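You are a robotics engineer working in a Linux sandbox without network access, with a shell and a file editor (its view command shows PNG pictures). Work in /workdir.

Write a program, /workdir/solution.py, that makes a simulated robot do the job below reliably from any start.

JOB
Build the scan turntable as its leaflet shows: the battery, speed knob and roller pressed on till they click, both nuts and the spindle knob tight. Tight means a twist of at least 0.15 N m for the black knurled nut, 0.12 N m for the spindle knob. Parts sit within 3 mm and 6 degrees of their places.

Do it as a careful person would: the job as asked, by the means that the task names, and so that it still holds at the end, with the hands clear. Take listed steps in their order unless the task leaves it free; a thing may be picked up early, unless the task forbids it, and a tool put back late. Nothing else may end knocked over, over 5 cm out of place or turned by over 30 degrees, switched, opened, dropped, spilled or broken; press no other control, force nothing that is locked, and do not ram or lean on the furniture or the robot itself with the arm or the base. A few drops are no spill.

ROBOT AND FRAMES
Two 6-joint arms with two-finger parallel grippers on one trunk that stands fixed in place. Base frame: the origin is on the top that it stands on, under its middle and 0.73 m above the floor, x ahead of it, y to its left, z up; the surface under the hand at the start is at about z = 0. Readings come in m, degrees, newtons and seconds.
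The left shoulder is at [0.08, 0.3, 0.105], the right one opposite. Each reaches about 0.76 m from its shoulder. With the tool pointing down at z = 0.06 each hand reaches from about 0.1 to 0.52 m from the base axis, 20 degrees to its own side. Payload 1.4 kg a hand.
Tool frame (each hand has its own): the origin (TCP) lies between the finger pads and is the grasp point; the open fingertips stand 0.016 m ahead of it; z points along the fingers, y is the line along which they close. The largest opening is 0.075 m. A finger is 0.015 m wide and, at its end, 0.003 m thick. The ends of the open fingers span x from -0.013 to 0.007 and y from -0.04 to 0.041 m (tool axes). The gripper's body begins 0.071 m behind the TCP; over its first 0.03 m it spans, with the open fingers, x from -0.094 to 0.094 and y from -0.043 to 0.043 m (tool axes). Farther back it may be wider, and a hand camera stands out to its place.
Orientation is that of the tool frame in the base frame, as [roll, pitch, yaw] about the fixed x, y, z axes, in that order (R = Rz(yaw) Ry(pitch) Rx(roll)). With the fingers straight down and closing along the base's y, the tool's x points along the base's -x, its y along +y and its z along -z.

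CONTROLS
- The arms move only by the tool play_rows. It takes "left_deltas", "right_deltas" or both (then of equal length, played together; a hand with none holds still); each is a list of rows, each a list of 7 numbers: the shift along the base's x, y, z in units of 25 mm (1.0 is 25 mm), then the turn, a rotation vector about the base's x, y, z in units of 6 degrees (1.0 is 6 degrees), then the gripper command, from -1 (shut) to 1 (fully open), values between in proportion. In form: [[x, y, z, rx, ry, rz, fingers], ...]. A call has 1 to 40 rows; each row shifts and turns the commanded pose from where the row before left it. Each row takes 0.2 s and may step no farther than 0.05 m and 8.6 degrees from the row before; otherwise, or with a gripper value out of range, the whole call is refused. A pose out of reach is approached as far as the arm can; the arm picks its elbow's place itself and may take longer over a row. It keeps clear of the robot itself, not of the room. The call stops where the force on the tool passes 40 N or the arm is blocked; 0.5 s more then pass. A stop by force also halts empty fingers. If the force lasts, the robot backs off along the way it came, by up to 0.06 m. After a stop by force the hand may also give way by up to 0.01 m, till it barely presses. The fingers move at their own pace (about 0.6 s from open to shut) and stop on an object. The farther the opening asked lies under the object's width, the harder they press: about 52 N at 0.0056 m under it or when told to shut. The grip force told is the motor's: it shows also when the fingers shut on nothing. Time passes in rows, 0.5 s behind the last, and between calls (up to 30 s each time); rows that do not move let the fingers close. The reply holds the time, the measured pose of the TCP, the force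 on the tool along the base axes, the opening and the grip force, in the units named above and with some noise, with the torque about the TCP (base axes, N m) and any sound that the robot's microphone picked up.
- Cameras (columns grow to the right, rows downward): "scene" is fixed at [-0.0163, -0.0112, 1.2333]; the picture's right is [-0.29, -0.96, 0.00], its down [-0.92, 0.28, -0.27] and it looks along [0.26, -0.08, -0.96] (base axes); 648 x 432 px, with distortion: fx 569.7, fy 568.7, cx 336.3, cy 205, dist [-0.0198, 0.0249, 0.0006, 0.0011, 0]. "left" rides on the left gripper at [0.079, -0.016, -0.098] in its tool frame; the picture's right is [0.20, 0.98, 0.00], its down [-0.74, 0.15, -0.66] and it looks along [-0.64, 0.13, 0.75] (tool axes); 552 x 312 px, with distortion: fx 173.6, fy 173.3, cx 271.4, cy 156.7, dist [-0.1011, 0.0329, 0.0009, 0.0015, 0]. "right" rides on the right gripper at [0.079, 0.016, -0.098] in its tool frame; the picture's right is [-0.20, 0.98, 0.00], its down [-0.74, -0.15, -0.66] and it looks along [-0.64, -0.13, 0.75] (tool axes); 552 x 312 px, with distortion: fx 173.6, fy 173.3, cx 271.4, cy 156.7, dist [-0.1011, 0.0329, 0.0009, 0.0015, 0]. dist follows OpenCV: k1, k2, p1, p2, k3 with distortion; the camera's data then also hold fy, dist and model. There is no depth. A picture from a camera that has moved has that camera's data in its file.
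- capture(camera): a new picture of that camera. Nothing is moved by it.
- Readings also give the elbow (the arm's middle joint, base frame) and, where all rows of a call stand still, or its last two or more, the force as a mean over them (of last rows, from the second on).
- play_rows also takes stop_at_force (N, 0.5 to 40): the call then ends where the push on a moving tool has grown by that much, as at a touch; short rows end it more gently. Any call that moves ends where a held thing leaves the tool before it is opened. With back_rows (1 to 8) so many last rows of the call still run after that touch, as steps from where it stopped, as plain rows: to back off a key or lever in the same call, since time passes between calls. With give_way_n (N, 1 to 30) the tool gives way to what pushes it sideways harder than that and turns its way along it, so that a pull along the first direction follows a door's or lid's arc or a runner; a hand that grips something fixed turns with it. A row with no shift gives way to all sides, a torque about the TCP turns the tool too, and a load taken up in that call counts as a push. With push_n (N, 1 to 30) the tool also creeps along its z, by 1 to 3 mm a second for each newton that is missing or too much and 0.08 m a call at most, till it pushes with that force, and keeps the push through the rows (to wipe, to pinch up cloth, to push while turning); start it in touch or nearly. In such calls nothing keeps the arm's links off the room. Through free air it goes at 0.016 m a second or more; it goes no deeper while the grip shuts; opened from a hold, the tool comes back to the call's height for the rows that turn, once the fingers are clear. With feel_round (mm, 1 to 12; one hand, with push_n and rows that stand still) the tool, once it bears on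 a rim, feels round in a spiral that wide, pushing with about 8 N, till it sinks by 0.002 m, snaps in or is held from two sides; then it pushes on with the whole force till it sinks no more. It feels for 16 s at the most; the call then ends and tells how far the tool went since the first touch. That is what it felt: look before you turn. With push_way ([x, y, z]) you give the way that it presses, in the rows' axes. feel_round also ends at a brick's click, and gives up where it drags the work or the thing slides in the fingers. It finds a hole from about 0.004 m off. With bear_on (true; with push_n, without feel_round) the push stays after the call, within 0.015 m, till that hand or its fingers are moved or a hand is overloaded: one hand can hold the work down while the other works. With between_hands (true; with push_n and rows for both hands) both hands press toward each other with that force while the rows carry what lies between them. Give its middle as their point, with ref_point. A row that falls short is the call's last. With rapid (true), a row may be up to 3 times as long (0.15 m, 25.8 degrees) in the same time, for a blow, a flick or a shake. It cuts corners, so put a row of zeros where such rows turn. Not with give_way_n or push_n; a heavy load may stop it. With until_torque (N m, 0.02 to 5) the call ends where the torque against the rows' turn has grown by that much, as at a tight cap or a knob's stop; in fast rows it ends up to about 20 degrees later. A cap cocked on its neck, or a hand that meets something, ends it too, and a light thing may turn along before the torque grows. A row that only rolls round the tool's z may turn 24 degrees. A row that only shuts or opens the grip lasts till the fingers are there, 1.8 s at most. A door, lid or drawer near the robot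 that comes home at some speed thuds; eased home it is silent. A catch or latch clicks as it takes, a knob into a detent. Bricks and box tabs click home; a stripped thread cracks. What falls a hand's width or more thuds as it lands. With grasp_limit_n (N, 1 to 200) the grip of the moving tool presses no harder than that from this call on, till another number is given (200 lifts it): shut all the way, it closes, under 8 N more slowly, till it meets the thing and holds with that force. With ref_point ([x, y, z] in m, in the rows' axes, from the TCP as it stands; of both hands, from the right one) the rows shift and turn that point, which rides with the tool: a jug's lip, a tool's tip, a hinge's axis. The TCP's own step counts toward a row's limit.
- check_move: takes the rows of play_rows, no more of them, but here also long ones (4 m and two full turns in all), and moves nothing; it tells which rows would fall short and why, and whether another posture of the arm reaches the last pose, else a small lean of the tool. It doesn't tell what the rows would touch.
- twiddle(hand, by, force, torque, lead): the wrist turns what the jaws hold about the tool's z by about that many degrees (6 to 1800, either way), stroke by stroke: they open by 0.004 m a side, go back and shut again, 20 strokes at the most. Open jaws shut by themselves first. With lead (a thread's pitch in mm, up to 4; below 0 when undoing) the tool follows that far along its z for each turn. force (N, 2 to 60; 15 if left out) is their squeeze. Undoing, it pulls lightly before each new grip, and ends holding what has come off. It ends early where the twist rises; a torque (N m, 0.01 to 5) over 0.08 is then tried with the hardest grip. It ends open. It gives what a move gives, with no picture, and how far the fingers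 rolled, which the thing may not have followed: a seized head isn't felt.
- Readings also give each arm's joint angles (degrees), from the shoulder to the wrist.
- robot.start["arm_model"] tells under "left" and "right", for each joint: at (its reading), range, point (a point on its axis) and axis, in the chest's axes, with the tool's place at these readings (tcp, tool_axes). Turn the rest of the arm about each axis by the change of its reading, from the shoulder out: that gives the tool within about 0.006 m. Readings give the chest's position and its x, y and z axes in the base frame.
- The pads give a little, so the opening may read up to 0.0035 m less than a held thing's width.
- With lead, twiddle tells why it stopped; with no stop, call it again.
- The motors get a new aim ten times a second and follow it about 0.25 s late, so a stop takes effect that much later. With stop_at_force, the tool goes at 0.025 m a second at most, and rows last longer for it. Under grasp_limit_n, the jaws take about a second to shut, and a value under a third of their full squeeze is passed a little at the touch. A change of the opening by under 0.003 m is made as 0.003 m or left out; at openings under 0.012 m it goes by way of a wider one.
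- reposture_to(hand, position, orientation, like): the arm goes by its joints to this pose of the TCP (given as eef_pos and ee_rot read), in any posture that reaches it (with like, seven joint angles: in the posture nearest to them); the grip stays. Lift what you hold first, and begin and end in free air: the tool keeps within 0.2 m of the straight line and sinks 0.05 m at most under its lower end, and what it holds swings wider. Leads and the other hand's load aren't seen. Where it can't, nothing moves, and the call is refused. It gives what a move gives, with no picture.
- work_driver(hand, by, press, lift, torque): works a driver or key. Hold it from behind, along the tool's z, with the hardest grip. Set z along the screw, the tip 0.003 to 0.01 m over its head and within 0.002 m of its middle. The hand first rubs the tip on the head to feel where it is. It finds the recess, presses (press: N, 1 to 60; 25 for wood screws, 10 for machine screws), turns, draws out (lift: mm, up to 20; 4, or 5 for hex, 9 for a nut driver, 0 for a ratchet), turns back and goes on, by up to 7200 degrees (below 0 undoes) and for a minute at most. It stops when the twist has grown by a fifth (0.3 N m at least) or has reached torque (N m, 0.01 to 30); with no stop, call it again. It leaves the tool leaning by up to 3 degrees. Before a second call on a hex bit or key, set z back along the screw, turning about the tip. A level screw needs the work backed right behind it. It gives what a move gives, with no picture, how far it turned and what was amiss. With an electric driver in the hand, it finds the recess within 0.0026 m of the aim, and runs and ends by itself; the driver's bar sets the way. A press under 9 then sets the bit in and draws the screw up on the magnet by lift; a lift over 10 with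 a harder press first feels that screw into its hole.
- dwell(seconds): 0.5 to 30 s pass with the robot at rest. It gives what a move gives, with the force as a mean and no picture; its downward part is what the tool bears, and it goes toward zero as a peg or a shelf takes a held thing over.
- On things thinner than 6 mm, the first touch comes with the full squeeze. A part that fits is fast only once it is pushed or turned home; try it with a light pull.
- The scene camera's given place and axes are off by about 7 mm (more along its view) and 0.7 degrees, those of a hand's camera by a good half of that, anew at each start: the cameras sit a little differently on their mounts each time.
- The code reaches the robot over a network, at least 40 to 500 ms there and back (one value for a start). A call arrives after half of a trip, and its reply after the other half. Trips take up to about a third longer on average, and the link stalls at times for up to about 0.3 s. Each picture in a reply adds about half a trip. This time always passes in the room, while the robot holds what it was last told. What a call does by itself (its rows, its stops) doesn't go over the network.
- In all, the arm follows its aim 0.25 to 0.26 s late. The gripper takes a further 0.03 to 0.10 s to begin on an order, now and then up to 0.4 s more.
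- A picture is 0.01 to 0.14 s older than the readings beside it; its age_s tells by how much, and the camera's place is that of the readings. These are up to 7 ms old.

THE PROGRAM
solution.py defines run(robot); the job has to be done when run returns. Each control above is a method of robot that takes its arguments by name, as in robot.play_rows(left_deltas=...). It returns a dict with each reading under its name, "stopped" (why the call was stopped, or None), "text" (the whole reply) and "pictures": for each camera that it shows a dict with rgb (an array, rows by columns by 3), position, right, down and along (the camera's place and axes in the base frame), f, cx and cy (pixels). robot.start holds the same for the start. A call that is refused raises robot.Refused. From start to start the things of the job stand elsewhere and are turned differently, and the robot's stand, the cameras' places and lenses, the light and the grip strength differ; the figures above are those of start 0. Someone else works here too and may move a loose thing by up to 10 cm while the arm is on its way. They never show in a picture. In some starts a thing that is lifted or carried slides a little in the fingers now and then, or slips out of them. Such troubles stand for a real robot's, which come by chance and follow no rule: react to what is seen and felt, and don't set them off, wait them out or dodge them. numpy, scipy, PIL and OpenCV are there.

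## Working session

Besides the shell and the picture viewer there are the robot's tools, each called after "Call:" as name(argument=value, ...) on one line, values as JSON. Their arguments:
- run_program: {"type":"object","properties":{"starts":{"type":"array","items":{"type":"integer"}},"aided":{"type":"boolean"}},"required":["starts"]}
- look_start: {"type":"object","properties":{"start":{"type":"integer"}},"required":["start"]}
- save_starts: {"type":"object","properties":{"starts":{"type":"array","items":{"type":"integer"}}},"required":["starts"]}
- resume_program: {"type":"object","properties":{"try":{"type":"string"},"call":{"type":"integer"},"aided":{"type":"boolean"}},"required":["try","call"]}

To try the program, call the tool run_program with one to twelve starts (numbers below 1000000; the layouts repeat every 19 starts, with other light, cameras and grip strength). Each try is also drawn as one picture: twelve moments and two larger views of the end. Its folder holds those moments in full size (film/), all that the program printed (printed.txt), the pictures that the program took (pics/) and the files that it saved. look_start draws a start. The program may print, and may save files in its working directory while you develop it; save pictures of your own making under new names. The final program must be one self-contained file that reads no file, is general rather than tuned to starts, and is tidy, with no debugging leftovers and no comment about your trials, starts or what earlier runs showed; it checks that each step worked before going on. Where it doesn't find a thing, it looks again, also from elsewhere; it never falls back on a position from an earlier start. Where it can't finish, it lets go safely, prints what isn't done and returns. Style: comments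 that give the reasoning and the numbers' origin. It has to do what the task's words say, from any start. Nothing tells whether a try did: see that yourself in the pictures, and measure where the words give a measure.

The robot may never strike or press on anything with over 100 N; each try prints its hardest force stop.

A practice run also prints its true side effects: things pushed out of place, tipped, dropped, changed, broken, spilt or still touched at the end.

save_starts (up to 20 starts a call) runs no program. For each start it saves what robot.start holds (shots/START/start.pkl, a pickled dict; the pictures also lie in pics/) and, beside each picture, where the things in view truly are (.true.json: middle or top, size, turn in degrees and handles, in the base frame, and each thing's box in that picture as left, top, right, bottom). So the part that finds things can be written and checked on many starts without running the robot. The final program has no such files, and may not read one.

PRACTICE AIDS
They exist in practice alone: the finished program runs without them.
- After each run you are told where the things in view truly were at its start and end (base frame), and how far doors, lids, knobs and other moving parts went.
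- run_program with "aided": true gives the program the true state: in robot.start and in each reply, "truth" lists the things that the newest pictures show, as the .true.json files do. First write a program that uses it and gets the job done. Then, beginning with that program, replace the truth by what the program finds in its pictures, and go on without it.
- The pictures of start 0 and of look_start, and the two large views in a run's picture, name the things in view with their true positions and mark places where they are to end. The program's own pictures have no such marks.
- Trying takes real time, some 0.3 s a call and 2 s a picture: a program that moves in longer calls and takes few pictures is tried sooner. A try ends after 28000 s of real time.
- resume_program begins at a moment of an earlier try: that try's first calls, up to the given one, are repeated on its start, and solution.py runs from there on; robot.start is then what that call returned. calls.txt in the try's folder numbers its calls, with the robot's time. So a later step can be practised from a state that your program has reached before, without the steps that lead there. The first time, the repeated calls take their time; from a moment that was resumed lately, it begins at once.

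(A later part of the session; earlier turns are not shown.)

```bash
cd /workdir/dev; cat src/j_hand.py
```

```text
# ---------------------------------------------------------------------------
# Holding, inserting and tightening a part.
# ---------------------------------------------------------------------------

class Hold:
    """A part between the fingers; `grip` is its pose in the tool frame.  Against the dark base the
    edges of dark parts mislead, so the grip is measured over the mat, at the part's `origin`."""

    def __init__(self, arm, part):
        self.arm, self.kind, self.width, self.origin = arm, part.shape, arm.opening, part.pose
        # The fingers have centred the part, and squared it if it has flat sides.
        self.grip = inverse(arm.tool) @ part.pose
        if astray(part.pose):
            self.grip = nudged(self.grip, np.r_[0, 0, 0, np.cross(self.grip[:3, 2], unit(self.grip[:3, 2] * [1, 0, 1]))])
        if len(self.kind.grips) < len(YAWS):
            self.grip = self.grip @ standing(0, 0, wrapped(np.arctan2(-self.grip[1, 0], self.grip[1, 1]), np.pi / 2))
        self.grip[1, 3] -= carry(self.grip, self.kind.level * UP[None])[0, 1]

    @property
    def thing(self):
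        return Thing(self.kind, self.arm.tool @ self.grip)

    @property
    def load(self):
        return carry(self.grip, self.kind.hull)

    @property
    def lost(self):
        return self.arm.opening < self.width - 4 * MM

    def sight(self, view, others, margin):
        """A fit of the part, and whether it has slid: then it must fit better so, by this margin.
        One view tells a part's lean and its distance too poorly, so these are left as they were."""
        tool, guess = self.arm.tool, self.thing.pose
        doubt = spread(np.array([1.2, 0.4, 0.7]) * MM, np.array([0.4, 0.4, 0.8]) * DEG, tool[:3, :3],
                       guess[:3, 3] - carry(tool, PINCH[None])[0])
        stayed = Fit(view, self.kind, guess, doubt, others)
        slid = search_fit(view, self.kind, guess, doubt + spread(4 * MM * UP, 0), others) if stayed.match < 0.85 else stayed
        note('held', kind=self.kind, cam=view.pose, tool=tool, w=self.arm.opening, pose=stayed.pose, slid=slid.pose, guess=guess, m0=stayed.match, match=slid.match)  # DEV
        apart = length(np.subtract(*view.project(np.array([slid.pose, stayed.pose])[:, :3, 3])))
        return (slid, True) if slid.match > stayed.match + margin and apart > 1.5 else (stayed, False)

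    def measure(self, others):
        """Measures how the part sits in the fingers now; tells whether it was recognised, or is hidden by them."""
        fit, _ = self.sight(self.arm.look(), others, 0.1)
        self.check()
        if fit.match > 0.3:
            self.grip = inverse(self.arm.tool) @ fit.pose
        return fit.match > 0.3 or fit.count < 15

    def follow_swing(self, view, others):
        """A peg is held by its ball, about which a push may swing it.  Tells whether it plainly has."""
        tool, guess = self.arm.tool, self.thing.pose
        doubt = spread(np.array([0.5, 0.3, 0.5]) * MM, np.array([0.4, 6, 0.8]) * DEG, tool[:3, :3],
                       -guess[:3, :3] @ PEG.solids[-1].middle)
        stayed, swung = Fit(view, PEG, guess, spread(0.3 * MM, 0.3 * DEG), others), search_fit(view, PEG, guess, doubt, others)
        note('swing', m0=stayed.match, match=swung.match, count=swung.count, off=gap(swung.pose, guess))  # DEV
        if plainly := swung.match > stayed.match + 0.2 and swung.count > 35:
            self.grip = inverse(tool) @ swung.pose
        return plainly

    def check(self):
        if self.lost:
            raise Setback(f'the {self.kind.name} slipped out')


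class Insertion:
    """Brings a held part from above its place into it.

    The fits are tighter than the arm is exact, the pins have flat tops, and friction stops the arm
    from sliding under load.  So the part is set on lightly, and lifted and set on elsewhere if it
    did not go in.  `errors` are guesses of how far the part truly is from where it is reckoned; each
    miss makes some of them less likely, and the next try goes where most of the rest agree."""

    def __init__(self, table, hold, step, turn):
        self.table, self.hold, self.arm, self.step, self.turn = table, hold, hold.arm, step, turn
        self.drift = np.zeros(3)  # How far the part lands from where it is sent.
        # 4.5 N are enough to be sure of a touch, and 5.5 mm to be sure that the part has gone in.
        self.push = max(4.5 * self.arm.softness(hold.thing.pose[:3, 3]), 5.5 * MM)
        self.arm.sounds = ''
        self.arm.dip(self.arm.sent, 8 * MM)  # So the joints' backlash is taken up as it will be in each try.
        view = self.arm.look()
        _, self.in_doubt = hold.sight(view, [table.build], 0.2)
        self.sight_seat(view)
        # A single camera is least sure along its line of sight; some guesses are wild ones.
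        sight = unit(self.seat[:3, :3].T @ (view.eye - hold.thing.pose[:3, 3]))
        draws = RANDOM.normal(size=(6000, 4)) * RANDOM.choice([1, 1, 1, 2, 3], (6000, 1))
        self.errors = np.array([0.8, 0.8, 0.7]) * MM * draws[:, :3] + 1 * MM * draws[:, 3:] * sight
        self.odds = np.full(len(draws), 1 / len(draws))

    def sight_seat(self, view):
        self.seat = self.table.sight_base(view, self.step, self.hold.thing) @ self.table.place(self.step, self.turn)
        tool = self.tool_for(np.zeros(2), self.step.seat)
        joints = self.arm.link.inverse(np.array([tool, self.tool_for(np.zeros(2), self.step.top + 5 * MM)]))
        if not np.all(self.arm.reaches(joints, 0)) or self.arm.clearances(
                self.table.terrain(self.arm), joints[0], self.arm.opening).min() < -1.5 * MM:
            raise Setback(f'the {self.hold.kind.name} cannot be fitted as it is held')

    def tool_for(self, spot, height, lean=np.zeros(3)):
        """The tool's pose that sets the part's foot this far off the seat's middle and above the table."""
        return self.seat @ pose(np.r_[spot, height - self.step.seat] - self.drift, turn(lean)) @ inverse(self.hold.grip)

    def where(self):
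        """The foot's offset from the seat's middle, and its height above the table, as reckoned."""
        return (inverse(self.seat) @ self.hold.thing.pose)[:3, 3] + self.step.seat * UP

    @property
    def height(self):
        return self.where()[2] + self.odds @ self.errors[:, 2]

    @property
    def clicked(self):
        return 'snap' in self.arm.sounds

    def peck(self, spot, depth, trust):
        """Lifts the part and lowers it at a spot; gives how far from there it came to rest."""
        self.arm.dip(self.tool_for(spot, depth), self.step.top + 8 * MM + max(0.0, self.drift[2]) - depth)
        miss = self.where() - np.r_[spot, depth]
        self.drift = np.clip(self.drift + np.multiply(trust, miss), -15 * MM, 15 * MM)
        note('peck', spot=spot, at=self.where(), h=self.height, F=self.arm.force, up=miss[2], depth=depth, drift=self.drift)  # DEV
        self.hold.check()
        return miss

    def chances(self, spots, play):
        """For each spot and each guess, the chance that the part goes in there."""
        return 0.9 / (1 + (length(spots[..., None, :] + self.errors[:, :2]) / play) ** 4)

    def best_spot(self):
        spots = -RANDOM.choice(self.errors[:, :2], 200, p=self.odds)
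        return spots[np.argmax(self.chances(spots, self.step.play + 0.3 * MM) @ self.odds)]

    def missed(self, at):
        """Most misses end on the rim, and so tell the error in height; near ones may wedge a little lower."""
        below = self.step.rim - at[2] - self.errors[:, 2]
        near = 0.6 * self.chances(at[:2], self.step.play + 1 * MM)
        ending = (1 - near) * np.exp(-0.5 * (below / (0.45 * MM)) ** 2) + 0.3 * near * (np.abs(below - 1.7 * MM) < 1.7 * MM)
        self.odds *= (1 - self.chances(at[:2], self.step.play)) * (ending + 0.02)
        self.odds /= self.odds.sum()

    def rock(self, spot):
        """Wobbles the part under the push, to free it where it has wedged."""
        depth = self.where()[2] - self.push
        ways = [np.array([np.cos(a), np.sin(a)]) for a in np.arange(9) * np.pi / 4]
        tools = [self.tool_for(spot + 1.5 * MM * way, depth, 2 * DEG * np.array([-way[1], way[0], 0])) for way in ways]
        self.arm.slide(*tools, self.tool_for(spot, depth))

    def sink(self, goal):
        """Lowers a part that has gone in to this height."""
        spot, rocks = self.where()[:2], 0
        for _ in range(14):
            if self.arm.held_up - self.drift[2] < 0.6 * self.push:
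                self.arm.slide(self.tool_for(spot, self.where()[2] - 1.2 * self.push), step=4 * MM)
            elif self.height > goal + 1.5 * MM and rocks < 3 and not self.clicked:
                self.rock(spot)
                rocks += 1
            else:
                break
            note('sink', at=self.where(), h=self.height, F=self.arm.force, up=self.arm.held_up, rocks=rocks)  # DEV

    def press_with(self, *forces):
        for force in forces:
            if not self.clicked:
                self.arm.push(self.hold.thing.pose[:3, 3], force)
                note('press', at=self.where(), h=self.height, F=self.arm.force, up=self.arm.held_up, snap=self.clicked)  # DEV
        self.arm.relax()

    def press(self):
        """Presses till the catch clicks.  The catches take some 16 N, but a part that is held a little askew
        binds, and from 25 N on the fingers slide.  Then it is let go, and pressed on its top with shut fingers."""
        arm, hold = self.arm, self.hold
        self.press_with(15, 20, 24)
        if not self.clicked:
            tool, clear, span = arm.tool, headroom(hold.kind, hold.thing.pose), hold.width + 12 * MM
            arm.set_fingers(span)
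            arm.rise(clear)
            arm.set_fingers(0)
            arm.dip(raised(tool, clear - 15 * MM), 10 * MM)
            self.press_with(15, 22, 28, 34)
            arm.rise(15 * MM)
            if not self.clicked:
                arm.set_fingers(span)
                arm.land(tool, np.zeros(3))
                arm.set_fingers(0)
        return self.clicked

    def square_platter(self):
        """The platter turns a little as a peg goes in; the peg leads it back to how the leaflet shows it.  Tells
        whether the peg is in its boss at all: beside it, it would stand just as low, but 11 mm or more off."""
        arm, platter = self.arm, self.table.host(self.step)
        arm.relax()
        for _ in range(8):  # The first shifts only take up the joints' friction.
            base = self.table.sight_base(arm.look(), self.step, self.hold.thing)
            self.seat, off = base @ self.table.place(self.step, self.turn), wrapped(yaw_of(platter.pose), PLATTER.period * DEG)
            note('square', off=off, at=self.where())  # DEV
            if length(self.where()[:2]) > 8 * MM:
                return False
            if abs(off) < 1.5 * DEG:  # That is 1.3 mm at the pegs.
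                break
            here, there = (base @ platter.pose @ standing(0, 0, [0, -np.clip(off, -15 * DEG, 15 * DEG)]) @ standing(*self.step.at))[:, :3, 3]
            arm.slide(shifted(arm.sent, there - here), step=1 * MM)
        return True

    def finish(self):
        """Takes a part home that has gone in; tells whether it got there.  Fingertips that land beside
        it may hold it up a little, and then it slides home when let go."""
        step = self.step
        if step.finish != 'click':
            self.sink(step.seat)
            home = self.height < step.seat + min(0.35 * (step.rim - step.seat), 6 * MM)
            return home and (step.host is not PLATTER or self.square_platter())
        if not self.clicked:
            self.sink(step.seat + 3 * MM)
        return self.clicked or self.press()

    def feel_rim(self):
        """The height that the part is reckoned at when set on well off the middle.  On one side it may slip off."""
        across, rests = 5.5 * MM * (self.seat[:3, :3].T @ self.arm.tool[:3, 1])[:2], []
        for side in 1, -1:
            self.peck(side * across, self.step.rim - self.push, (0.3, 0.3, 0))
            rests.append(self.where())
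        highest = max(rests, key=lambda rest: rest[2])
        self.missed(highest)
        return highest[2]

    def run(self, tries):
        """Tells whether the part went in; if not, it is left in the air."""
        step, jams = self.step, 0
        for _ in range(3):  # In the air, to learn the drift.
            if length(self.peck(np.zeros(2), step.top + 5 * MM, 0.8)) < 3.5 * MM:
                break
        felt = self.feel_rim() if step.lead else 0.0  # So short a way in can only be told from that.
        for _ in range(tries):
            self.peck(self.best_spot(), step.rim - self.push, (0.35, 0.35, 0))
            rest = self.where()
            felt = max(felt, rest[2])
            if not step.lead and 1.2 * MM < step.rim - self.height < 3.5 * MM:
                self.rock(rest[:2])
                note('rock', at=self.where(), h=self.height, F=self.arm.force, up=self.arm.held_up, rocks=0)  # DEV
            entered = rest[2] < felt - 0.55 * step.lead if step.lead else self.height < step.rim - 3.5 * MM
            if not entered and not self.clicked:
                self.missed(rest)
            elif step.finish == 'screw' or self.finish():
                return True
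            else:
                self.missed(rest)
                if (jams := jams + 1) == 2:
                    break
            if step.kind is PEG:  # A miss may have turned the platter, or swung the peg.
                self.peck(np.zeros(2), step.top + 8 * MM, 0)
                view = self.arm.look()
                if self.hold.follow_swing(view, [self.table.build]):
                    self.odds[:] = self.odds.mean()
                self.sight_seat(view)
        self.arm.slide(raised(self.arm.sent, self.arm.held_up + step.top + 12 * MM - self.where()[2]))
        return False


class Tightening:
    """Screws down a part that sits on its thread, by strokes about the thread's axis.  The tool
    mostly leans, so the robot's own twiddling, which turns about the tool's axis, would not do."""

    PITCH = 1 * MM
    TIGHT = 0.27  # N m: well over the 0.15 asked for, as friction adds up to 0.1 to the reading.
    PRESS = 8     # N: by its weight alone the base holds only 0.3 N m before it turns along.

    def __init__(self, table, hold, step, turn):
        self.table, self.hold, self.step = table, hold, step
        self.base = table.sight_base(hold.arm.look(), step, hold.thing)
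        self.top, self.turned = (inverse(self.base) @ hold.thing.pose)[2, 3], 0.0
        self.use(hold.arm, inverse(hold.grip), turn)

    def use(self, arm, grip, turn=0.0):
        """Lays out the strokes for an arm and a grip."""
        self.arm = self.hold.arm = arm
        self.hold.grip, self.turn, self.drift = inverse(grip), turn, np.zeros(3)
        self.angles = self.span()
        if len(self.angles) < 7:
            raise Setback(f'there is no room to turn the {self.hold.kind.name}')

    @property
    def place(self):
        """The part's pose on the base, sunk by its turns so far; the threads are 6 to 7 mm long."""
        return levelled(self.table.place(self.step, self.turn), self.top - min(self.PITCH * self.turned / (2 * np.pi), 7 * MM))

    @property
    def axis(self):
        return (self.base @ self.place)[:3, 3]

    @property
    def angle(self):
        return yaw_of(inverse(self.base @ self.place) @ self.hold.thing.pose)

    def tools(self, angles):
        """The tool's poses that turn the part by these angles from how it was set on."""
        return self.base @ self.place @ standing(0, 0, angles) @ inverse(self.hold.grip)

    def sight(self):
        self.base = self.table.sight_base(self.arm.look(), self.step, Thing(self.hold.kind, self.base @ self.place))

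    def span(self):
        """The angles of the longest stroke that the arm and the room allow."""
        angles = np.arange(70, -76, -5) * DEG
        fine = np.isfinite(tool_costs(self.arm, self.table.terrain(self.arm), raised(self.tools(angles), self.step.seat - self.top),
                                      self.hold.width + SPARE, self.top - self.step.seat + 12 * MM, 1 * MM))
        middle = np.argmin(np.abs(angles))
        return angles[middle + 1 - np.logical_and.accumulate(fine[middle::-1]).sum():
                      middle + np.logical_and.accumulate(fine[middle:]).sum()]

    def wring(self, angles, pace, **options):
        """Presses the part down and turns it through these angles; tells whether the twist ended that."""
        arm, start = self.arm, self.angle
        arm.push(self.axis, self.PRESS)
        stop = arm.attempt(arm.pressing(arm.link.inverse(self.tools(angles)), self.axis, self.PRESS), pace, **options)
        self.turned += max(0.0, start - self.angle)
        note('stroke', stop=stop, T=arm.torque[2], F=arm.force, reached=self.angle, at=(inverse(self.base @ self.table.place(self.step)) @ self.hold.thing.pose)[:3, 3], w=arm.opening)  # DEV
        if stop and 'torque' not in stop:
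            raise Setback(stop)
        return bool(stop)

    def stroke(self):
        """Tells whether the part got tight.  A stop by the twist slackens the arm, so the twist is then
        measured at rest, 7 degrees farther on; it grows by 0.012 N m a degree."""
        for _ in range(6):
            ahead = self.angles[:-1][self.angles[:-1] < self.angle - 2 * DEG]
            if not len(ahead) or not self.wring(ahead, 0.8, until_torque=0.3):
                break
            self.wring(np.full(4, self.angle - 7 * DEG), 0.3)
            if self.arm.torque[2] > self.TIGHT:
                return True
        return False

    def take_anew(self, look):
        """Lets go, turns the hand back and grips again; tells whether the part was there."""
        arm, hold, here = self.arm, self.hold, self.angle
        arm.relax()
        arm.span = hold.width + SPARE
        back = np.r_[here, self.angles[self.angles > here][::-1]]
        arm.follow([arm.goal] * 2 + [*arm.link.inverse(raised(self.tools(back), np.linspace(0, 6 * MM, len(back))))], 0.8)
        if look:
            self.sight()
        self.drift = arm.land(self.tools(self.angles[0]), self.drift)
        arm.set_fingers(0)
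        return abs(arm.opening - hold.width) < 1.5 * MM

    def run(self):
        """Tells whether the part got tight.  If not, it is not on its thread."""
        holding = self.arm.span == 0
        for count in itertools.count():
            if holding and self.stroke():
                return True
            if self.turned > 12 * 2 * np.pi or count > 200:  # The threads have about six turns.
                return False
            holding = self.take_anew(count % 5 == 4) or self.take_anew(True)
            if not holding:
                raise Setback(f'the fingers do not close well on the {self.hold.kind.name}')
```

Call:
run_program(starts=[409,410,411,412,413,414,415,416,417,418,419,420], aided=true)

```text
start 409: the program ran to its end; ended at 2185 s after 890 calls; force stops 0; side effects: none; picture: runs/048_start409/film.png
truly, at the start (base frame, m): turntable base middle [0.407, -0.095, 0.048], turned -90.0 degrees; speed controller middle [0.613, 0.206, 0.016], turned 68.0 degrees; can motor middle [0.45, 0.082, 0.02], turned 118.0 degrees; idler wheel middle [0.382, 0.165, 0.006], turned 105.0 degrees; drum wheel middle [0.09, 0.109, 0.011], turned -166.0 degrees; ball post middle [0.285, -0.124, 0.026], turned -21.0 degrees; ball post middle [0.144, -0.293, 0.026], turned -128.0 degrees; ball post middle [0.449, -0.255, 0.026], turned 160.0 degrees; motor bridge middle [0.507, 0.303, 0.005], turned 99.0 degrees; scan platter middle [0.521, -0.399, 0.011], turned 11.0 degrees; marker peg middle [0.276, -0.165, 0.022], turned -60.0 degrees; marker peg middle [0.248, -0.037, 0.022], turned -36.0 degrees; marker peg middle [0.195, -0.346, 0.022], turned 170.0 degrees; battery pack middle [0.322, 0.081, 0.01], turned 55.0 degrees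; speed knob middle [0.142, -0.196, 0.008], turned 11.0 degrees; drive roller middle [0.258, -0.211, 0.007], turned 113.0 degrees
truly, at the end (base frame, m): turntable base middle [0.408, -0.096, 0.048], turned -90.0 degrees; speed controller middle [0.374, -0.008, 0.03], turned -89.0 degrees; can motor middle [0.408, -0.067, 0.034], turned 88.0 degrees; idler wheel middle [0.408, -0.097, 0.05], turned 151.0 degrees; drum wheel middle [0.408, -0.148, 0.055], turned 105.0 degrees; ball post middle [0.408, -0.195, 0.04], turned 114.0 degrees; ball post middle [0.367, -0.124, 0.04], turned 38.0 degrees; ball post middle [0.45, -0.124, 0.04], turned 146.0 degrees; motor bridge middle [0.408, -0.067, 0.063], turned 90.0 degrees; scan platter middle [0.408, -0.147, 0.077], turned 32.0 degrees; marker peg middle [0.366, -0.125, 0.094], turned -58.0 degrees; marker peg middle [0.448, -0.122, 0.094], turned -49.0 degrees; marker peg middle [0.41, -0.195, 0.094], turned 125.0 degrees; battery pack middle [0.446, -0.008, 0.024], turned 90.0 degrees; speed knob middle [0.374, -0.008, 0.043], turned -17.0 degrees; black knurled nut middle [0.451, -0.067, 0.076], turned 120.0 degrees
54 ller lr p1 m94; 97 tery r p5; 127 otor l p1 m82; [162 374] route lacks 5
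150 knob l p1; 176 ller r p1; 203 dler r p1 m84; 229 drum r p1 m87; 255 post r p3 m78; 280 post r p1 m88; [329 688] route lacks 5
309 post r p3 m65,79; 349 idge l p1 m89; 372 nut r p4 s18 T0.30; 509 nut r p3 s19 T0.38; 653 tter r p1 m86; 679 knob r p3 s18 T0.49; 812  peg r p1 q0.0 m86; 837  peg r p1 q0.5 m90; 862  peg r p1 q1.2 m82; wall 1739 calls 890 sim 2185

start 410: the program ran to its end; ended at 2175 s after 885 calls; force stops 0; side effects: none; picture: runs/048_start410/film.png
truly, at the start (base frame, m): turntable base middle [0.407, -0.045, 0.048], turned -90.0 degrees; speed controller middle [0.426, 0.158, 0.016], turned -93.0 degrees; can motor middle [0.358, 0.196, 0.02], turned 146.0 degrees; idler wheel middle [0.522, 0.318, 0.006], turned 29.0 degrees; drum wheel middle [0.391, 0.326, 0.011], turned -58.0 degrees; ball post middle [0.314, -0.409, 0.026], turned 8.0 degrees; ball post middle [0.211, -0.34, 0.026], turned 118.0 degrees; motor bridge middle [0.103, 0.084, 0.005], turned 176.0 degrees; scan platter middle [0.478, -0.349, 0.011], turned -69.0 degrees; marker peg middle [0.502, -0.15, 0.022], turned -179.0 degrees; marker peg middle [0.137, -0.219, 0.022], turned 45.0 degrees; marker peg middle [0.51, -0.202, 0.022], turned -42.0 degrees; battery pack middle [0.269, 0.283, 0.01], turned -86.0 degrees; speed knob middle [0.117, -0.042, 0.008], turned -55.0 degrees; drive roller middle [0.225, 0.05, 0.007], turned -14.0 degrees; black knurled nut middle [0.195, -0.195, 0.008], turned -139.0 degrees
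truly, at the end (base frame, m): turntable base middle [0.406, -0.046, 0.048], turned -90.0 degrees; speed controller middle [0.371, 0.042, 0.03], turned -90.0 degrees; can motor middle [0.406, -0.016, 0.034], turned 115.0 degrees; idler wheel middle [0.406, -0.047, 0.05], turned -46.0 degrees; drum wheel middle [0.406, -0.098, 0.055], turned -56.0 degrees; ball post middle [0.448, -0.074, 0.04], turned -78.0 degrees; motor bridge middle [0.406, -0.017, 0.063], turned 90.0 degrees; scan platter middle [0.406, -0.097, 0.077], turned 31.0 degrees; marker peg middle [0.407, -0.145, 0.094], turned 135.0 degrees; marker peg middle [0.447, -0.072, 0.094], turned -45.0 degrees; marker peg middle [0.364, -0.074, 0.094], turned -26.0 degrees; battery pack middle [0.444, 0.042, 0.024], turned 91.0 degrees; speed knob middle [0.371, 0.042, 0.043], turned -41.0 degrees; black knurled nut middle [0.449, -0.017, 0.076], turned -151.0 degrees; black knurled nut middle [0.363, -0.017, 0.076], turned -101.0 degrees; spindle knob middle [0.406, -0.098, 0.097], turned 66.0 degrees
54 ller l p1 m92; 76 tery l p3; 104 otor l p1 m80; [143 320] route lacks 6
130 knob l p1; 157 ller r p1; 186 dler l p1 m80; 210 drum l p1 m86; 235 post r p1 m81; 258 post r p1 m81; 282 post r p1 m71; 305 idge r p2 m90; 335 nut r p4 s18 T0.31; 470 nut l p3 s23 T0.32; 640 tter r p1 m79; 665 knob r p3 s17 T0.48; 802  peg r p1 q-0.3 m87; 828  peg r p1 q-1.6,-1.8,-0.6 m96; 857  peg r p1 q1.3 m83; wall 1716 calls 885 sim 2175

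start 411: the program ran to its end; ended at 2505 s after 1072 calls; force stops 0; side effects: none; picture: runs/048_start411/film.png
truly, at the start (base frame, m): turntable base middle [0.396, -0.008, 0.048], turned -88.0 degrees; speed controller middle [0.488, 0.322, 0.016], turned 72.0 degrees; can motor middle [0.274, -0.019, 0.02], turned 1.0 degrees; idler wheel middle [0.398, 0.408, 0.006], turned 79.0 degrees; drum wheel middle [0.17, 0.075, 0.011], turned -25.0 degrees; ball post middle [0.199, -0.256, 0.026], turned 163.0 degrees; ball post middle [0.22, -0.088, 0.026], turned -120.0 degrees; ball post middle [0.157, -0.205, 0.026], turned -11.0 degrees; motor bridge middle [0.271, 0.342, 0.005], turned 155.0 degrees; scan platter middle [0.467, -0.225, 0.011], turned -90.0 degrees; marker peg middle [0.18, -0.164, 0.022], turned 115.0 degrees; marker peg middle [0.226, -0.011, 0.022], turned -87.0 degrees; marker peg middle [0.331, -0.355, 0.022], turned 169.0 degrees; battery pack middle [0.409, 0.274, 0.01], turned 82.0 degrees; speed knob middle [0.26, 0.219, 0.008], turned -170.0 degrees; drive roller middle [0.295, -0.09, 0.007], turned 44.0 degrees
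truly, at the end (base frame, m): turntable base middle [0.396, -0.008, 0.048], turned -88.0 degrees; speed controller middle [0.359, 0.078, 0.03], turned -88.0 degrees; idler wheel middle [0.396, -0.01, 0.05], turned 67.0 degrees; ball post middle [0.356, -0.038, 0.04], turned 96.0 degrees; motor bridge middle [0.394, 0.021, 0.063], turned 93.0 degrees; scan platter middle [0.398, -0.06, 0.077], turned -88.0 degrees; marker peg middle [0.4, -0.107, 0.095], turned 62.0 degrees; marker peg middle [0.356, -0.037, 0.094], turned -99.0 degrees; marker peg middle [0.439, -0.034, 0.094], turned 156.0 degrees; battery pack middle [0.431, 0.081, 0.024], turned -87.0 degrees; speed knob middle [0.359, 0.078, 0.043], turned -32.0 degrees; black knurled nut middle [0.352, 0.019, 0.076], turned 4.0 degrees; black knurled nut middle [0.438, 0.023, 0.076], turned 20.0 degrees; spindle knob middle [0.398, -0.06, 0.097], turned -31.0 degrees; depth camera plug middle [-0.136, -0.629, 0.063], turned -174.0 degrees; small desktop computer middle [-0.19, -0.685, 0.028], turned -174.0 degrees
56 ller l p4 m93; 83 tery l p4; 107 otor l p2 m77; 131 knob l p1; Trying anew: the roller is not between the fingers.
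155 ller rl p5; 196 dler l p1 m79; 220 drum r p1 m82; 245 post r p1 m81; 269 post r p1 m86; 292 post r p1 m74; 315 idge l p1 m92; 341 nut l p4 s18 T0.32; Trying anew: no grip takes the nut to its place.
481 nut l p3 s22 T0.39; 636 tter r p1 m83; 662 knob r p5 s19 T0.63; 807  peg r p1 q-0.4 m84; 834  peg r p1 q-0.7 m79; Trying anew: the marker peg does not sit in its place.
[993 2330] route lacks 7
862  peg rrrr p9 q3.1,4.1,4.1,3.0,2.8,2.7,2.4,3.1,3.1,2.9,2.5,2.4,2.3,2.1,1.7,-2.2,-1.8,-1.9,-0.4 m53,47,43,86; wall 2030 calls 1072 sim 2505

start 412: the program ran to its end; ended at 2418 s after 1128 calls; force stops 0; side effects: none; picture: runs/048_start412/film.png
truly, at the start (base frame, m): turntable base middle [0.375, -0.063, 0.048], turned -98.0 degrees; speed controller middle [0.159, 0.001, 0.016], turned -24.0 degrees; can motor middle [0.443, 0.144, 0.02], turned 108.0 degrees; idler wheel middle [0.347, 0.21, 0.006], turned -22.0 degrees; drum wheel middle [0.2, 0.234, 0.011], turned 107.0 degrees; ball post middle [0.141, -0.37, 0.026], turned 157.0 degrees; ball post middle [0.262, -0.451, 0.026], turned 153.0 degrees; ball post middle [0.204, -0.091, 0.026], turned -101.0 degrees; motor bridge middle [0.511, 0.222, 0.005], turned -94.0 degrees; scan platter middle [0.4, -0.336, 0.011], turned -5.0 degrees; marker peg middle [0.478, -0.452, 0.022], turned -2.0 degrees; marker peg middle [0.089, -0.033, 0.022], turned -102.0 degrees; marker peg middle [0.256, -0.077, 0.022], turned -63.0 degrees; battery pack middle [0.201, 0.105, 0.01], turned 81.0 degrees; speed knob middle [0.238, 0.04, 0.008], turned 139.0 degrees; drive roller middle [0.23, -0.215, 0.007], turned -8.0 degrees
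truly, at the end (base frame, m): turntable base middle [0.376, -0.064, 0.048], turned -98.0 degrees; speed controller middle [0.354, 0.028, 0.03], turned -98.0 degrees; idler wheel middle [0.376, -0.065, 0.05], turned -134.0 degrees; drum wheel middle [0.369, -0.115, 0.055], turned 86.0 degrees; ball post middle [0.331, -0.086, 0.04], turned -3.0 degrees; ball post middle [0.413, -0.097, 0.04], turned -110.0 degrees; ball post middle [0.363, -0.163, 0.04], turned 43.0 degrees; motor bridge middle [0.379, -0.035, 0.063], turned -98.0 degrees; scan platter middle [0.369, -0.115, 0.077], turned 22.0 degrees; marker peg middle [0.362, -0.163, 0.094], turned 111.0 degrees; marker peg middle [0.331, -0.086, 0.094], turned -125.0 degrees; marker peg middle [0.413, -0.097, 0.094], turned -86.0 degrees; battery pack middle [0.425, 0.019, 0.024], turned 82.0 degrees; speed knob middle [0.354, 0.028, 0.043], turned 161.0 degrees; black knurled nut middle [0.337, -0.029, 0.076], turned -135.0 degrees; black knurled nut middle [0.422, -0.041, 0.076], turned 177.0 degrees
55 ller l p5 m93; 81 tery r p4; Trying anew: the motor is not where it was seen.
111 otor ll p1 m62; 148 knob l p1; 172 ller r p1; 198 dler l p1 m86; 221 drum r p1 m88; 251 post r p2 m75; 279 post r p1 m82; [316 642] route lacks 4
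302 post r p1 m76; 329 idge l p1 m91; 352 nut r p3 s18 T0.32; 488 nut r p3 s20 T0.31; 628 tter r p1 m81; 654 knob r p7 s56 T0.56; 1043  peg r p1 q0.2 m85; 1069  peg r p1 q1.4 m98; 1095  peg r p1 q4.0,2.1,-0.9 m90; wall 1910 calls 1128 sim 2418

start 413: the program ran to its end; ended at 2824 s after 1005 calls; force stops 0; side effects: none; picture: runs/048_start413/film.png
truly, at the start (base frame, m): turntable base middle [0.407, -0.045, 0.048], turned -90.0 degrees; speed controller middle [0.521, 0.278, 0.016], turned 5.0 degrees; can motor middle [0.255, 0.064, 0.02], turned 53.0 degrees; idler wheel middle [0.601, 0.217, 0.006], turned 152.0 degrees; drum wheel middle [0.189, -0.024, 0.011], turned -154.0 degrees; ball post middle [0.287, -0.048, 0.026], turned -135.0 degrees; ball post middle [0.516, -0.013, 0.026], turned 77.0 degrees; ball post middle [0.332, -0.407, 0.026], turned 117.0 degrees; motor bridge middle [0.385, 0.242, 0.005], turned 72.0 degrees; scan platter middle [0.549, -0.367, 0.011], turned 28.0 degrees; marker peg middle [0.137, -0.171, 0.022], turned -117.0 degrees; marker peg middle [0.336, -0.273, 0.022], turned 27.0 degrees; marker peg middle [0.514, -0.113, 0.022], turned -106.0 degrees; battery pack middle [0.352, 0.133, 0.01], turned 174.0 degrees; speed knob middle [0.415, 0.15, 0.008], turned -130.0 degrees; drive roller middle [0.273, 0.161, 0.007], turned 107.0 degrees
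truly, at the end (base frame, m): turntable base middle [0.406, -0.046, 0.048], turned -90.0 degrees; speed controller middle [0.373, 0.043, 0.03], turned -90.0 degrees; motor bridge middle [0.406, -0.017, 0.063], turned 90.0 degrees; scan platter middle [0.407, -0.098, 0.077], turned 31.0 degrees; marker peg middle [0.365, -0.075, 0.094], turned -25.0 degrees; marker peg middle [0.408, -0.145, 0.094], turned 158.0 degrees; marker peg middle [0.447, -0.073, 0.094], turned -119.0 degrees; battery pack middle [0.444, 0.043, 0.024], turned 90.0 degrees; speed knob middle [0.373, 0.043, 0.043], turned -160.0 degrees; black knurled nut middle [0.363, -0.017, 0.076], turned 75.0 degrees; black knurled nut middle [0.449, -0.016, 0.076], turned 140.0 degrees; spindle knob middle [0.406, -0.098, 0.097], turned 125.0 degrees; depth camera plug middle [-0.136, -0.679, 0.063], turned -174.0 degrees; depth camera lead middle [-0.012, -0.643, 0.039]; small desktop computer middle [-0.19, -0.735, 0.028], turned -174.0 degrees; computer power button middle [-0.262, -0.646, 0.029], slid to -0.0 (shut 0.0, open 0.002)
truly, parts that move: computer power button slides from 0 (shut) to 2 (open) mm: -0 at the start, -0 to -0 on the way, -0 at the end
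57 ller l p7 m91; 88 tery l p3; 114 otor r p1 m70; 138 knob l p1; 163 ller r p1; [203 512] route lacks 8
191 dler l p1 m76; 215 drum r p1 m85; 241 post r p1 m74; 264 post r p1 m87; 291 post r p1 m74; 314 idge l p1 m86; 337 nut r p6 s18 T0.32; 475 nut l p3 s21 T0.32; 632 tter r p1 m85; 658 knob r p3 s17 T0.48; 784  peg r p1 q-0.3 m90; 810  peg r p1 q-0.1 m81; 836  peg rr p1 q1.5,1.4 m96; wall 1955 calls 1005 sim 2824

start 414: the program ran to its end; ended at 2233 s after 965 calls; force stops 0; side effects: none; picture: runs/048_start414/film.png
truly, at the start (base frame, m): turntable base middle [0.407, -0.245, 0.048], turned -90.0 degrees; speed controller middle [0.155, -0.086, 0.016], turned -20.0 degrees; can motor middle [0.253, -0.077, 0.02], turned 64.0 degrees; idler wheel middle [0.605, 0.041, 0.006], turned 176.0 degrees; drum wheel middle [0.271, 0.1, 0.011], turned -154.0 degrees; ball post middle [0.282, -0.164, 0.026], turned 64.0 degrees; ball post middle [0.547, -0.525, 0.026], turned 80.0 degrees; ball post middle [0.511, -0.344, 0.026], turned 100.0 degrees; motor bridge middle [0.44, -0.008, 0.005], turned -148.0 degrees; scan platter middle [0.447, -0.516, 0.011], turned -95.0 degrees; marker peg middle [0.49, -0.397, 0.022], turned 49.0 degrees; marker peg middle [0.211, -0.419, 0.022], turned -62.0 degrees; marker peg middle [0.167, -0.486, 0.022], turned -35.0 degrees; battery pack middle [0.23, -0.238, 0.01], turned 106.0 degrees; speed knob middle [0.281, -0.266, 0.008], turned 110.0 degrees; drive roller middle [0.141, -0.276, 0.007], turned 166.0 degrees
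truly, at the end (base frame, m): turntable base middle [0.406, -0.245, 0.048], turned -90.0 degrees; speed controller middle [0.373, -0.157, 0.03], turned 90.0 degrees; drum wheel middle [0.406, -0.297, 0.055], turned 160.0 degrees; ball post middle [0.406, -0.345, 0.04], turned -147.0 degrees; ball post middle [0.364, -0.273, 0.04], turned 115.0 degrees; motor bridge middle [0.407, -0.217, 0.063], turned 90.0 degrees; scan platter middle [0.406, -0.297, 0.077], turned -89.0 degrees; marker peg middle [0.406, -0.345, 0.094], turned 18.0 degrees; marker peg middle [0.364, -0.273, 0.094], turned 119.0 degrees; marker peg middle [0.447, -0.273, 0.094], turned 113.0 degrees; black knurled nut middle [0.363, -0.216, 0.076], turned 93.0 degrees; black knurled nut middle [0.449, -0.216, 0.076], turned -47.0 degrees; spindle knob middle [0.406, -0.297, 0.097], turned 25.0 degrees; depth camera plug middle [-0.136, -0.879, 0.063], turned -174.0 degrees; depth camera lead middle [-0.012, -0.843, 0.039]; small desktop computer middle [-0.19, -0.935, 0.028], turned -174.0 degrees
54 ller r p1 m89; 77 tery r p3; 103 otor r p1 m66; 127 knob r p2; [163 330] route lacks 5
[180 374] route lacks 6
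[182 381] route lacks 4
152 ller r p22; 210 dler lr p2 m84; 269 drum r p1 m79; 298 post r p1 m71; 322 post r p1 m81; 347 post r p1 m69; 416 idge r p1 m88; 442 nut r p3 s20 T0.40; 577 nut r p3 s18 T0.35; 716 tter r p1 m76; 741 knob r p4 s18 T0.28; 875  peg r p2 q1.1 m94; 905  peg r p1 q1.6,0.7 m78; 935  peg r p1 q0.5 m96; wall 1711 calls 965 sim 2233

start 415: the program ran to its end; ended at 2230 s after 922 calls; force stops 0; side effects: none; picture: runs/048_start415/film.png
truly, at the start (base frame, m): turntable base middle [0.439, -0.145, 0.048], turned -94.0 degrees; speed controller middle [0.16, -0.291, 0.016], turned 134.0 degrees; can motor middle [0.457, 0.034, 0.02], turned 36.0 degrees; idler wheel middle [0.416, 0.178, 0.006], turned 1.0 degrees; drum wheel middle [0.304, 0.0, 0.011], turned -93.0 degrees; ball post middle [0.278, -0.188, 0.026], turned 39.0 degrees; ball post middle [0.114, -0.45, 0.026], turned 110.0 degrees; motor bridge middle [0.514, 0.155, 0.005], turned -176.0 degrees; scan platter middle [0.462, -0.384, 0.011], turned -85.0 degrees; marker peg middle [0.359, -0.51, 0.022], turned 176.0 degrees; marker peg middle [0.326, -0.261, 0.022], turned 19.0 degrees; marker peg middle [0.149, -0.235, 0.022], turned 147.0 degrees; battery pack middle [0.223, -0.092, 0.01], turned 121.0 degrees; speed knob middle [0.114, -0.194, 0.008], turned 59.0 degrees; drive roller middle [0.386, 0.109, 0.007], turned 100.0 degrees; black knurled nut middle [0.31, 0.114, 0.008], turned -17.0 degrees
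truly, at the end (base frame, m): turntable base middle [0.439, -0.146, 0.048], turned -94.0 degrees; speed controller middle [0.411, -0.056, 0.03], turned 86.0 degrees; can motor middle [0.441, -0.117, 0.034], turned 62.0 degrees; idler wheel middle [0.439, -0.147, 0.05], turned 12.0 degrees; drum wheel middle [0.435, -0.197, 0.055], turned -98.0 degrees; ball post middle [0.478, -0.177, 0.04], turned -109.0 degrees; ball post middle [0.396, -0.171, 0.04], turned -74.0 degrees; motor bridge middle [0.441, -0.117, 0.063], turned 86.0 degrees; scan platter middle [0.435, -0.198, 0.077], turned -93.0 degrees; marker peg middle [0.433, -0.246, 0.094], turned -129.0 degrees; marker peg middle [0.478, -0.176, 0.094], turned 106.0 degrees; marker peg middle [0.395, -0.172, 0.094], turned -97.0 degrees; battery pack middle [0.483, -0.061, 0.024], turned 86.0 degrees; speed knob middle [0.411, -0.056, 0.043], turned 161.0 degrees; drive roller middle [0.441, -0.117, 0.05], turned 125.0 degrees; black knurled nut middle [0.398, -0.114, 0.076], turned -69.0 degrees
54 ller rr p1 m91; 100 tery r p4; 128 otor r p1 m83; [165 375] route lacks 3
153 knob r p1; 178 ller r p1; 205 dler r p1 m84; 231 drum r p1 r1 m86; 258 post r p1 m73; 282 post r p1 m82; 306 post r p1 m77; 331 idge lr p2 m91; 377 nut r p3 s20 T0.35; 518 nut r p3 s20 T0.32; 674 tter r p1 m84; 701 knob r p3 s18 T0.65; 836  peg r p1 q-0.2 m84; 862  peg r p1 q-0.3 m83; 889  peg r p1 q1.0 m95; wall 1712 calls 922 sim 2230

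start 416: the program ran to its end; ended at 2045 s after 891 calls; force stops 0; side effects: none; picture: runs/048_start416/film.png
truly, at the start (base frame, m): turntable base middle [0.411, -0.149, 0.048], turned -90.0 degrees; speed controller middle [0.308, 0.113, 0.016], turned 73.0 degrees; can motor middle [0.489, 0.072, 0.02], turned 13.0 degrees; idler wheel middle [0.239, 0.048, 0.006], turned 179.0 degrees; drum wheel middle [0.284, -0.14, 0.011], turned -24.0 degrees; ball post middle [0.514, -0.06, 0.026], turned 32.0 degrees; ball post middle [0.228, -0.448, 0.026], turned -156.0 degrees; ball post middle [0.254, -0.265, 0.026], turned -17.0 degrees; motor bridge middle [0.404, 0.17, 0.005], turned -50.0 degrees; scan platter middle [0.445, -0.401, 0.011], turned -93.0 degrees; marker peg middle [0.256, -0.21, 0.022], turned 82.0 degrees; marker peg middle [0.182, -0.355, 0.022], turned 99.0 degrees; marker peg middle [0.178, -0.167, 0.022], turned -138.0 degrees; battery pack middle [0.537, 0.204, 0.01], turned -38.0 degrees; speed knob middle [0.139, -0.24, 0.008], turned -20.0 degrees; drive roller middle [0.196, -0.265, 0.007], turned -54.0 degrees
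truly, at the end (base frame, m): turntable base middle [0.411, -0.15, 0.048], turned -90.0 degrees; speed controller middle [0.378, -0.062, 0.03], turned 90.0 degrees; can motor middle [0.412, -0.121, 0.034], turned 58.0 degrees; idler wheel middle [0.411, -0.151, 0.05], turned -151.0 degrees; drum wheel middle [0.411, -0.202, 0.055], turned 65.0 degrees; ball post middle [0.369, -0.177, 0.04], turned -44.0 degrees; ball post middle [0.411, -0.249, 0.04], turned 162.0 degrees; ball post middle [0.453, -0.178, 0.04], turned -34.0 degrees; motor bridge middle [0.412, -0.121, 0.063], turned -90.0 degrees; scan platter middle [0.411, -0.201, 0.077], turned -90.0 degrees; marker peg middle [0.452, -0.177, 0.094], turned 158.0 degrees; marker peg middle [0.411, -0.249, 0.094], turned 42.0 degrees; marker peg middle [0.37, -0.178, 0.094], turned -50.0 degrees; battery pack middle [0.449, -0.062, 0.024], turned -90.0 degrees; speed knob middle [0.378, -0.062, 0.043], turned 131.0 degrees; drive roller middle [0.412, -0.121, 0.05], turned 66.0 degrees
54 ller r p1 m90; 79 tery l p3; 109 otor r p1 r1 m83; [155 336] route lacks 5
137 knob r p3; 171 ller r p1 r1; 198 dler r p1 m84; 225 drum r p1 m83; 251 post r p1 m81; 274 post r p2 m78; 298 post r p1 m73; 327 idge r p1 m90; 352 nut r p5 s18 T0.32; 484 nut r p4 s20 T0.38; 633 tter r p1 m81; 659 knob r p4 s18 T0.33; 790  peg r p2 q-3.6,-3.6,-1.2 m83; 822  peg r p3 q0.6 m82; 855  peg r p2 q6.3,2.9,0.4 m91; wall 1653 calls 891 sim 2045

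start 417: the program ran to its end; ended at 2505 s after 1038 calls; force stops 0; side effects: none; picture: runs/048_start417/film.png
truly, at the start (base frame, m): turntable base middle [0.401, -0.058, 0.048], turned -94.0 degrees; speed controller middle [0.197, 0.16, 0.016], turned -113.0 degrees; can motor middle [0.456, 0.203, 0.02], turned 64.0 degrees; idler wheel middle [0.316, 0.297, 0.006], turned 33.0 degrees; drum wheel middle [0.343, 0.136, 0.011], turned -115.0 degrees; ball post middle [0.23, -0.145, 0.026], turned 109.0 degrees; ball post middle [0.254, -0.299, 0.026], turned -124.0 degrees; ball post middle [0.139, -0.267, 0.026], turned 54.0 degrees; motor bridge middle [0.516, 0.309, 0.005], turned -166.0 degrees; scan platter middle [0.494, -0.357, 0.011], turned 88.0 degrees; marker peg middle [0.168, 0.04, 0.022], turned 30.0 degrees; marker peg middle [0.272, 0.011, 0.022], turned 74.0 degrees; marker peg middle [0.319, -0.396, 0.022], turned 79.0 degrees; battery pack middle [0.124, 0.121, 0.01], turned 169.0 degrees; speed knob middle [0.425, 0.114, 0.008], turned 175.0 degrees; drive roller middle [0.206, 0.03, 0.007], turned -103.0 degrees
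truly, at the end (base frame, m): turntable base middle [0.401, -0.058, 0.048], turned -94.0 degrees; speed controller middle [0.373, 0.032, 0.03], turned -95.0 degrees; can motor middle [0.403, -0.029, 0.034], turned -75.0 degrees; ball post middle [0.358, -0.083, 0.04], turned 66.0 degrees; motor bridge middle [0.403, -0.03, 0.063], turned -94.0 degrees; scan platter middle [0.397, -0.11, 0.077], turned 145.0 degrees; marker peg middle [0.358, -0.083, 0.094], turned 27.0 degrees; marker peg middle [0.393, -0.158, 0.094], turned 24.0 degrees; marker peg middle [0.441, -0.09, 0.094], turned 62.0 degrees; battery pack middle [0.445, 0.027, 0.024], turned 87.0 degrees; speed knob middle [0.373, 0.032, 0.043], turned 129.0 degrees; black knurled nut middle [0.446, -0.033, 0.076], turned 130.0 degrees; black knurled nut middle [0.36, -0.026, 0.076], turned -100.0 degrees; spindle knob middle [0.397, -0.11, 0.097], turned 4.0 degrees; depth camera plug middle [-0.136, -0.679, 0.063], turned -174.0 degrees; depth camera lead middle [-0.012, -0.643, 0.039]
56 ller r p1 m96; 82 tery r p3; 110 otor l p1 m75; Trying anew: the speed knob is not between the fingers.
134 knob ll p1; 171 ller r p5; 202 dler l p1 m82; 227 drum r p1 m91; 257 post r p1 m84; [313 614] route lacks 7
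281 post rr p1 m90; 325 post r p1 m81; 392 idge l p1 m93; 416 nut r p5 s18 T0.34; 556 nut l p3 s25 T0.32; 729 tter r p1 m87; 753 knob l p3 s29 T0.60; 953  peg r p1 q0.2 m80; 981  peg r p1 q0.5 m86; 1009  peg r p1 q-0.7 m78; wall 1909 calls 1038 sim 2505

start 418: the program ran to its end; ended at 2094 s after 858 calls; force stops 0; side effects: none; picture: runs/048_start418/film.png
truly, at the start (base frame, m): turntable base middle [0.411, -0.223, 0.048], turned -89.0 degrees; speed controller middle [0.357, 0.08, 0.016], turned 65.0 degrees; can motor middle [0.303, -0.127, 0.02], turned 64.0 degrees; idler wheel middle [0.458, -0.037, 0.006], turned 33.0 degrees; drum wheel middle [0.156, -0.215, 0.011], turned -170.0 degrees; ball post middle [0.256, -0.313, 0.026], turned -135.0 degrees; ball post middle [0.371, -0.6, 0.026], turned -52.0 degrees; ball post middle [0.095, -0.484, 0.026], turned -30.0 degrees; motor bridge middle [0.099, -0.07, 0.005], turned 170.0 degrees; scan platter middle [0.51, -0.577, 0.011], turned 52.0 degrees; marker peg middle [0.174, -0.319, 0.022], turned -54.0 degrees; marker peg middle [0.411, -0.417, 0.022], turned 166.0 degrees; marker peg middle [0.295, -0.345, 0.022], turned -113.0 degrees; battery pack middle [0.482, 0.1, 0.01], turned 107.0 degrees; speed knob middle [0.286, -0.05, 0.008], turned 57.0 degrees; drive roller middle [0.326, -0.021, 0.007], turned -130.0 degrees
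truly, at the end (base frame, m): turntable base middle [0.41, -0.223, 0.048], turned -89.0 degrees; speed controller middle [0.375, -0.136, 0.03], turned 91.0 degrees; can motor middle [0.41, -0.194, 0.034], turned 95.0 degrees; idler wheel middle [0.41, -0.225, 0.05], turned 50.0 degrees; ball post middle [0.452, -0.25, 0.04], turned 38.0 degrees; motor bridge middle [0.41, -0.194, 0.063], turned 91.0 degrees; scan platter middle [0.411, -0.275, 0.077], turned 151.0 degrees; marker peg middle [0.453, -0.25, 0.094], turned 82.0 degrees; marker peg middle [0.37, -0.251, 0.094], turned -179.0 degrees; marker peg middle [0.412, -0.322, 0.094], turned -53.0 degrees; battery pack middle [0.447, -0.134, 0.024], turned 92.0 degrees; speed knob middle [0.375, -0.136, 0.043], turned -47.0 degrees; drive roller middle [0.41, -0.194, 0.05], turned -114.0 degrees; black knurled nut middle [0.453, -0.193, 0.076], turned 125.0 degrees; black knurled nut middle [0.367, -0.194, 0.076], turned 84.0 degrees; spindle knob middle [0.411, -0.275, 0.097], turned -176.0 degrees
56 ller r p1 m93; 80 tery r p3; 107 otor r p1 m73; 132 knob r p1; 156 ller r p1; 184 dler r p2 m91; 209 drum r p1 m79; 236 post r p1 m72; 259 post r p1 m78; [300 653] route lacks 4
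287 post r p1 m80; Trying anew: the bridge is not where it was seen.
310 idge rr p1 m88; 342 nut r p3 s20 T0.30; 475 nut r p4 s20 T0.29; 618 tter r p1 m81; 643 knob r p3 s17 T0.32; 768  peg r p1 q0.5 m97; 796  peg r p1 q0.5 m98; 821  peg r p1 q-1.9,-2.0,-1.5,-0.9 m62,80; wall 1644 calls 858 sim 2094

start 419: the program ran to its end; ended at 1995 s after 855 calls; force stops 0; side effects: none; picture: runs/048_start419/film.png
truly, at the start (base frame, m): turntable base middle [0.4, -0.063, 0.048], turned -93.0 degrees; speed controller middle [0.37, 0.174, 0.016], turned -123.0 degrees; can motor middle [0.271, 0.282, 0.02], turned -177.0 degrees; idler wheel middle [0.495, 0.321, 0.006], turned -9.0 degrees; drum wheel middle [0.152, -0.034, 0.011], turned 179.0 degrees; ball post middle [0.262, -0.161, 0.026], turned 161.0 degrees; ball post middle [0.17, -0.173, 0.026], turned 39.0 degrees; ball post middle [0.259, -0.406, 0.026], turned -108.0 degrees; motor bridge middle [0.25, 0.059, 0.005], turned -99.0 degrees; scan platter middle [0.447, -0.305, 0.011], turned -89.0 degrees; marker peg middle [0.19, -0.113, 0.022], turned -154.0 degrees; marker peg middle [0.521, -0.105, 0.022], turned -133.0 degrees; marker peg middle [0.207, -0.217, 0.022], turned -118.0 degrees; battery pack middle [0.488, 0.148, 0.01], turned -135.0 degrees; speed knob middle [0.266, 0.172, 0.008], turned -125.0 degrees; drive roller middle [0.284, 0.123, 0.007], turned -73.0 degrees
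truly, at the end (base frame, m): turntable base middle [0.4, -0.064, 0.048], turned -93.0 degrees; speed controller middle [0.37, 0.026, 0.03], turned 87.0 degrees; can motor middle [0.402, -0.035, 0.034], turned -149.0 degrees; idler wheel middle [0.4, -0.066, 0.05], turned -117.0 degrees; drum wheel middle [0.397, -0.116, 0.055], turned 85.0 degrees; ball post middle [0.44, -0.094, 0.04], turned 143.0 degrees; ball post middle [0.357, -0.09, 0.04], turned 125.0 degrees; ball post middle [0.394, -0.164, 0.04], turned 114.0 degrees; motor bridge middle [0.401, -0.035, 0.063], turned -93.0 degrees; scan platter middle [0.397, -0.116, 0.077], turned -93.0 degrees; marker peg middle [0.44, -0.094, 0.094], turned 97.0 degrees; marker peg middle [0.395, -0.163, 0.095], turned -135.0 degrees; marker peg middle [0.357, -0.09, 0.094], turned -16.0 degrees; battery pack middle [0.442, 0.022, 0.024], turned 87.0 degrees; speed knob middle [0.37, 0.026, 0.043], turned 142.0 degrees; black knurled nut middle [0.444, -0.037, 0.076], turned 7.0 degrees
54 ller l p1 m93; 76 tery l p3; 99 otor l p1 m85; 122 knob l p1; 148 ller r p1; 177 dler l p1 m84; 200 drum r p1 m88; 226 post r p1 m80; 249 post r p1 m83; [286 594] route lacks 4
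272 post r p1 m77; 296 idge r p1 m91; 321 nut l p4 s18 T0.29; 463 nut r p4 s18 T0.29; 617 tter r p1 m83; 641 knob r p4 s17 T0.78; 769  peg r p1 q0.2 m88; 794  peg r p1 q0.7 m56,92; 823  peg r p1 q3.2,2.3,1.3 m80; wall 1558 calls 855 sim 1995

start 420: the program ran to its end; ended at 2061 s after 880 calls; force stops 0; side effects: none; picture: runs/048_start420/film.png
truly, at the start (base frame, m): turntable base middle [0.407, -0.095, 0.048], turned -90.0 degrees; speed controller middle [0.336, 0.227, 0.016], turned 17.0 degrees; can motor middle [0.51, -0.185, 0.02], turned -131.0 degrees; idler wheel middle [0.564, 0.163, 0.006], turned -167.0 degrees; drum wheel middle [0.421, 0.149, 0.011], turned -90.0 degrees; ball post middle [0.32, 0.079, 0.026], turned -107.0 degrees; ball post middle [0.191, -0.306, 0.026], turned 132.0 degrees; motor bridge middle [0.142, 0.015, 0.005], turned -13.0 degrees; scan platter middle [0.446, -0.308, 0.011], turned -85.0 degrees; marker peg middle [0.293, -0.233, 0.022], turned -22.0 degrees; marker peg middle [0.37, 0.067, 0.022], turned 81.0 degrees; marker peg middle [0.294, -0.174, 0.022], turned 53.0 degrees; battery pack middle [0.636, 0.218, 0.01], turned 94.0 degrees; speed knob middle [0.199, 0.002, 0.008], turned -26.0 degrees; drive roller middle [0.202, -0.068, 0.007], turned -123.0 degrees; black knurled nut middle [0.317, 0.137, 0.008], turned 177.0 degrees
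truly, at the end (base frame, m): turntable base middle [0.407, -0.096, 0.048], turned -90.0 degrees; speed controller middle [0.374, -0.007, 0.03], turned -90.0 degrees; can motor middle [0.408, -0.067, 0.034], turned -86.0 degrees; idler wheel middle [0.408, -0.097, 0.05], turned 179.0 degrees; ball post middle [0.449, -0.123, 0.04], turned 23.0 degrees; ball post middle [0.366, -0.124, 0.04], turned -138.0 degrees; motor bridge middle [0.407, -0.067, 0.063], turned -90.0 degrees; scan platter middle [0.407, -0.147, 0.077], turned -89.0 degrees; marker peg middle [0.366, -0.125, 0.094], turned 83.0 degrees; marker peg middle [0.408, -0.195, 0.094], turned 38.0 degrees; marker peg middle [0.449, -0.123, 0.094], turned 130.0 degrees; battery pack middle [0.445, -0.008, 0.024], turned 90.0 degrees; speed knob middle [0.374, -0.007, 0.043], turned -41.0 degrees; drive roller middle [0.408, -0.067, 0.05], turned -168.0 degrees; black knurled nut middle [0.45, -0.067, 0.076], turned 117.0 degrees; black knurled nut middle [0.364, -0.067, 0.076], turned 144.0 degrees
56 ller l p1 m90; Trying anew: the battery is not between the fingers.
78 tery ll p4; 123 otor r p2 m80; 148 knob r p1; 170 ller r p1; 194 dler l p1 m79; 221 drum r p1 m89; 249 post r p1 m84; 272 post r p1 m85; [309 651] route lacks 4
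296 post r p1 m88; 319 idge r p2 m93; 346 nut r p3 s20 T0.37; 486 nut r p3 s18 T0.32; 634 tter r p1 m85; 662 knob r p4 s18 T0.42; 796  peg r p1 q0.1 m91; 822  peg r p1 q0.6 m89; 848  peg r p1 q1.6,1.2 m91; wall 1643 calls 880 sim 2060
```

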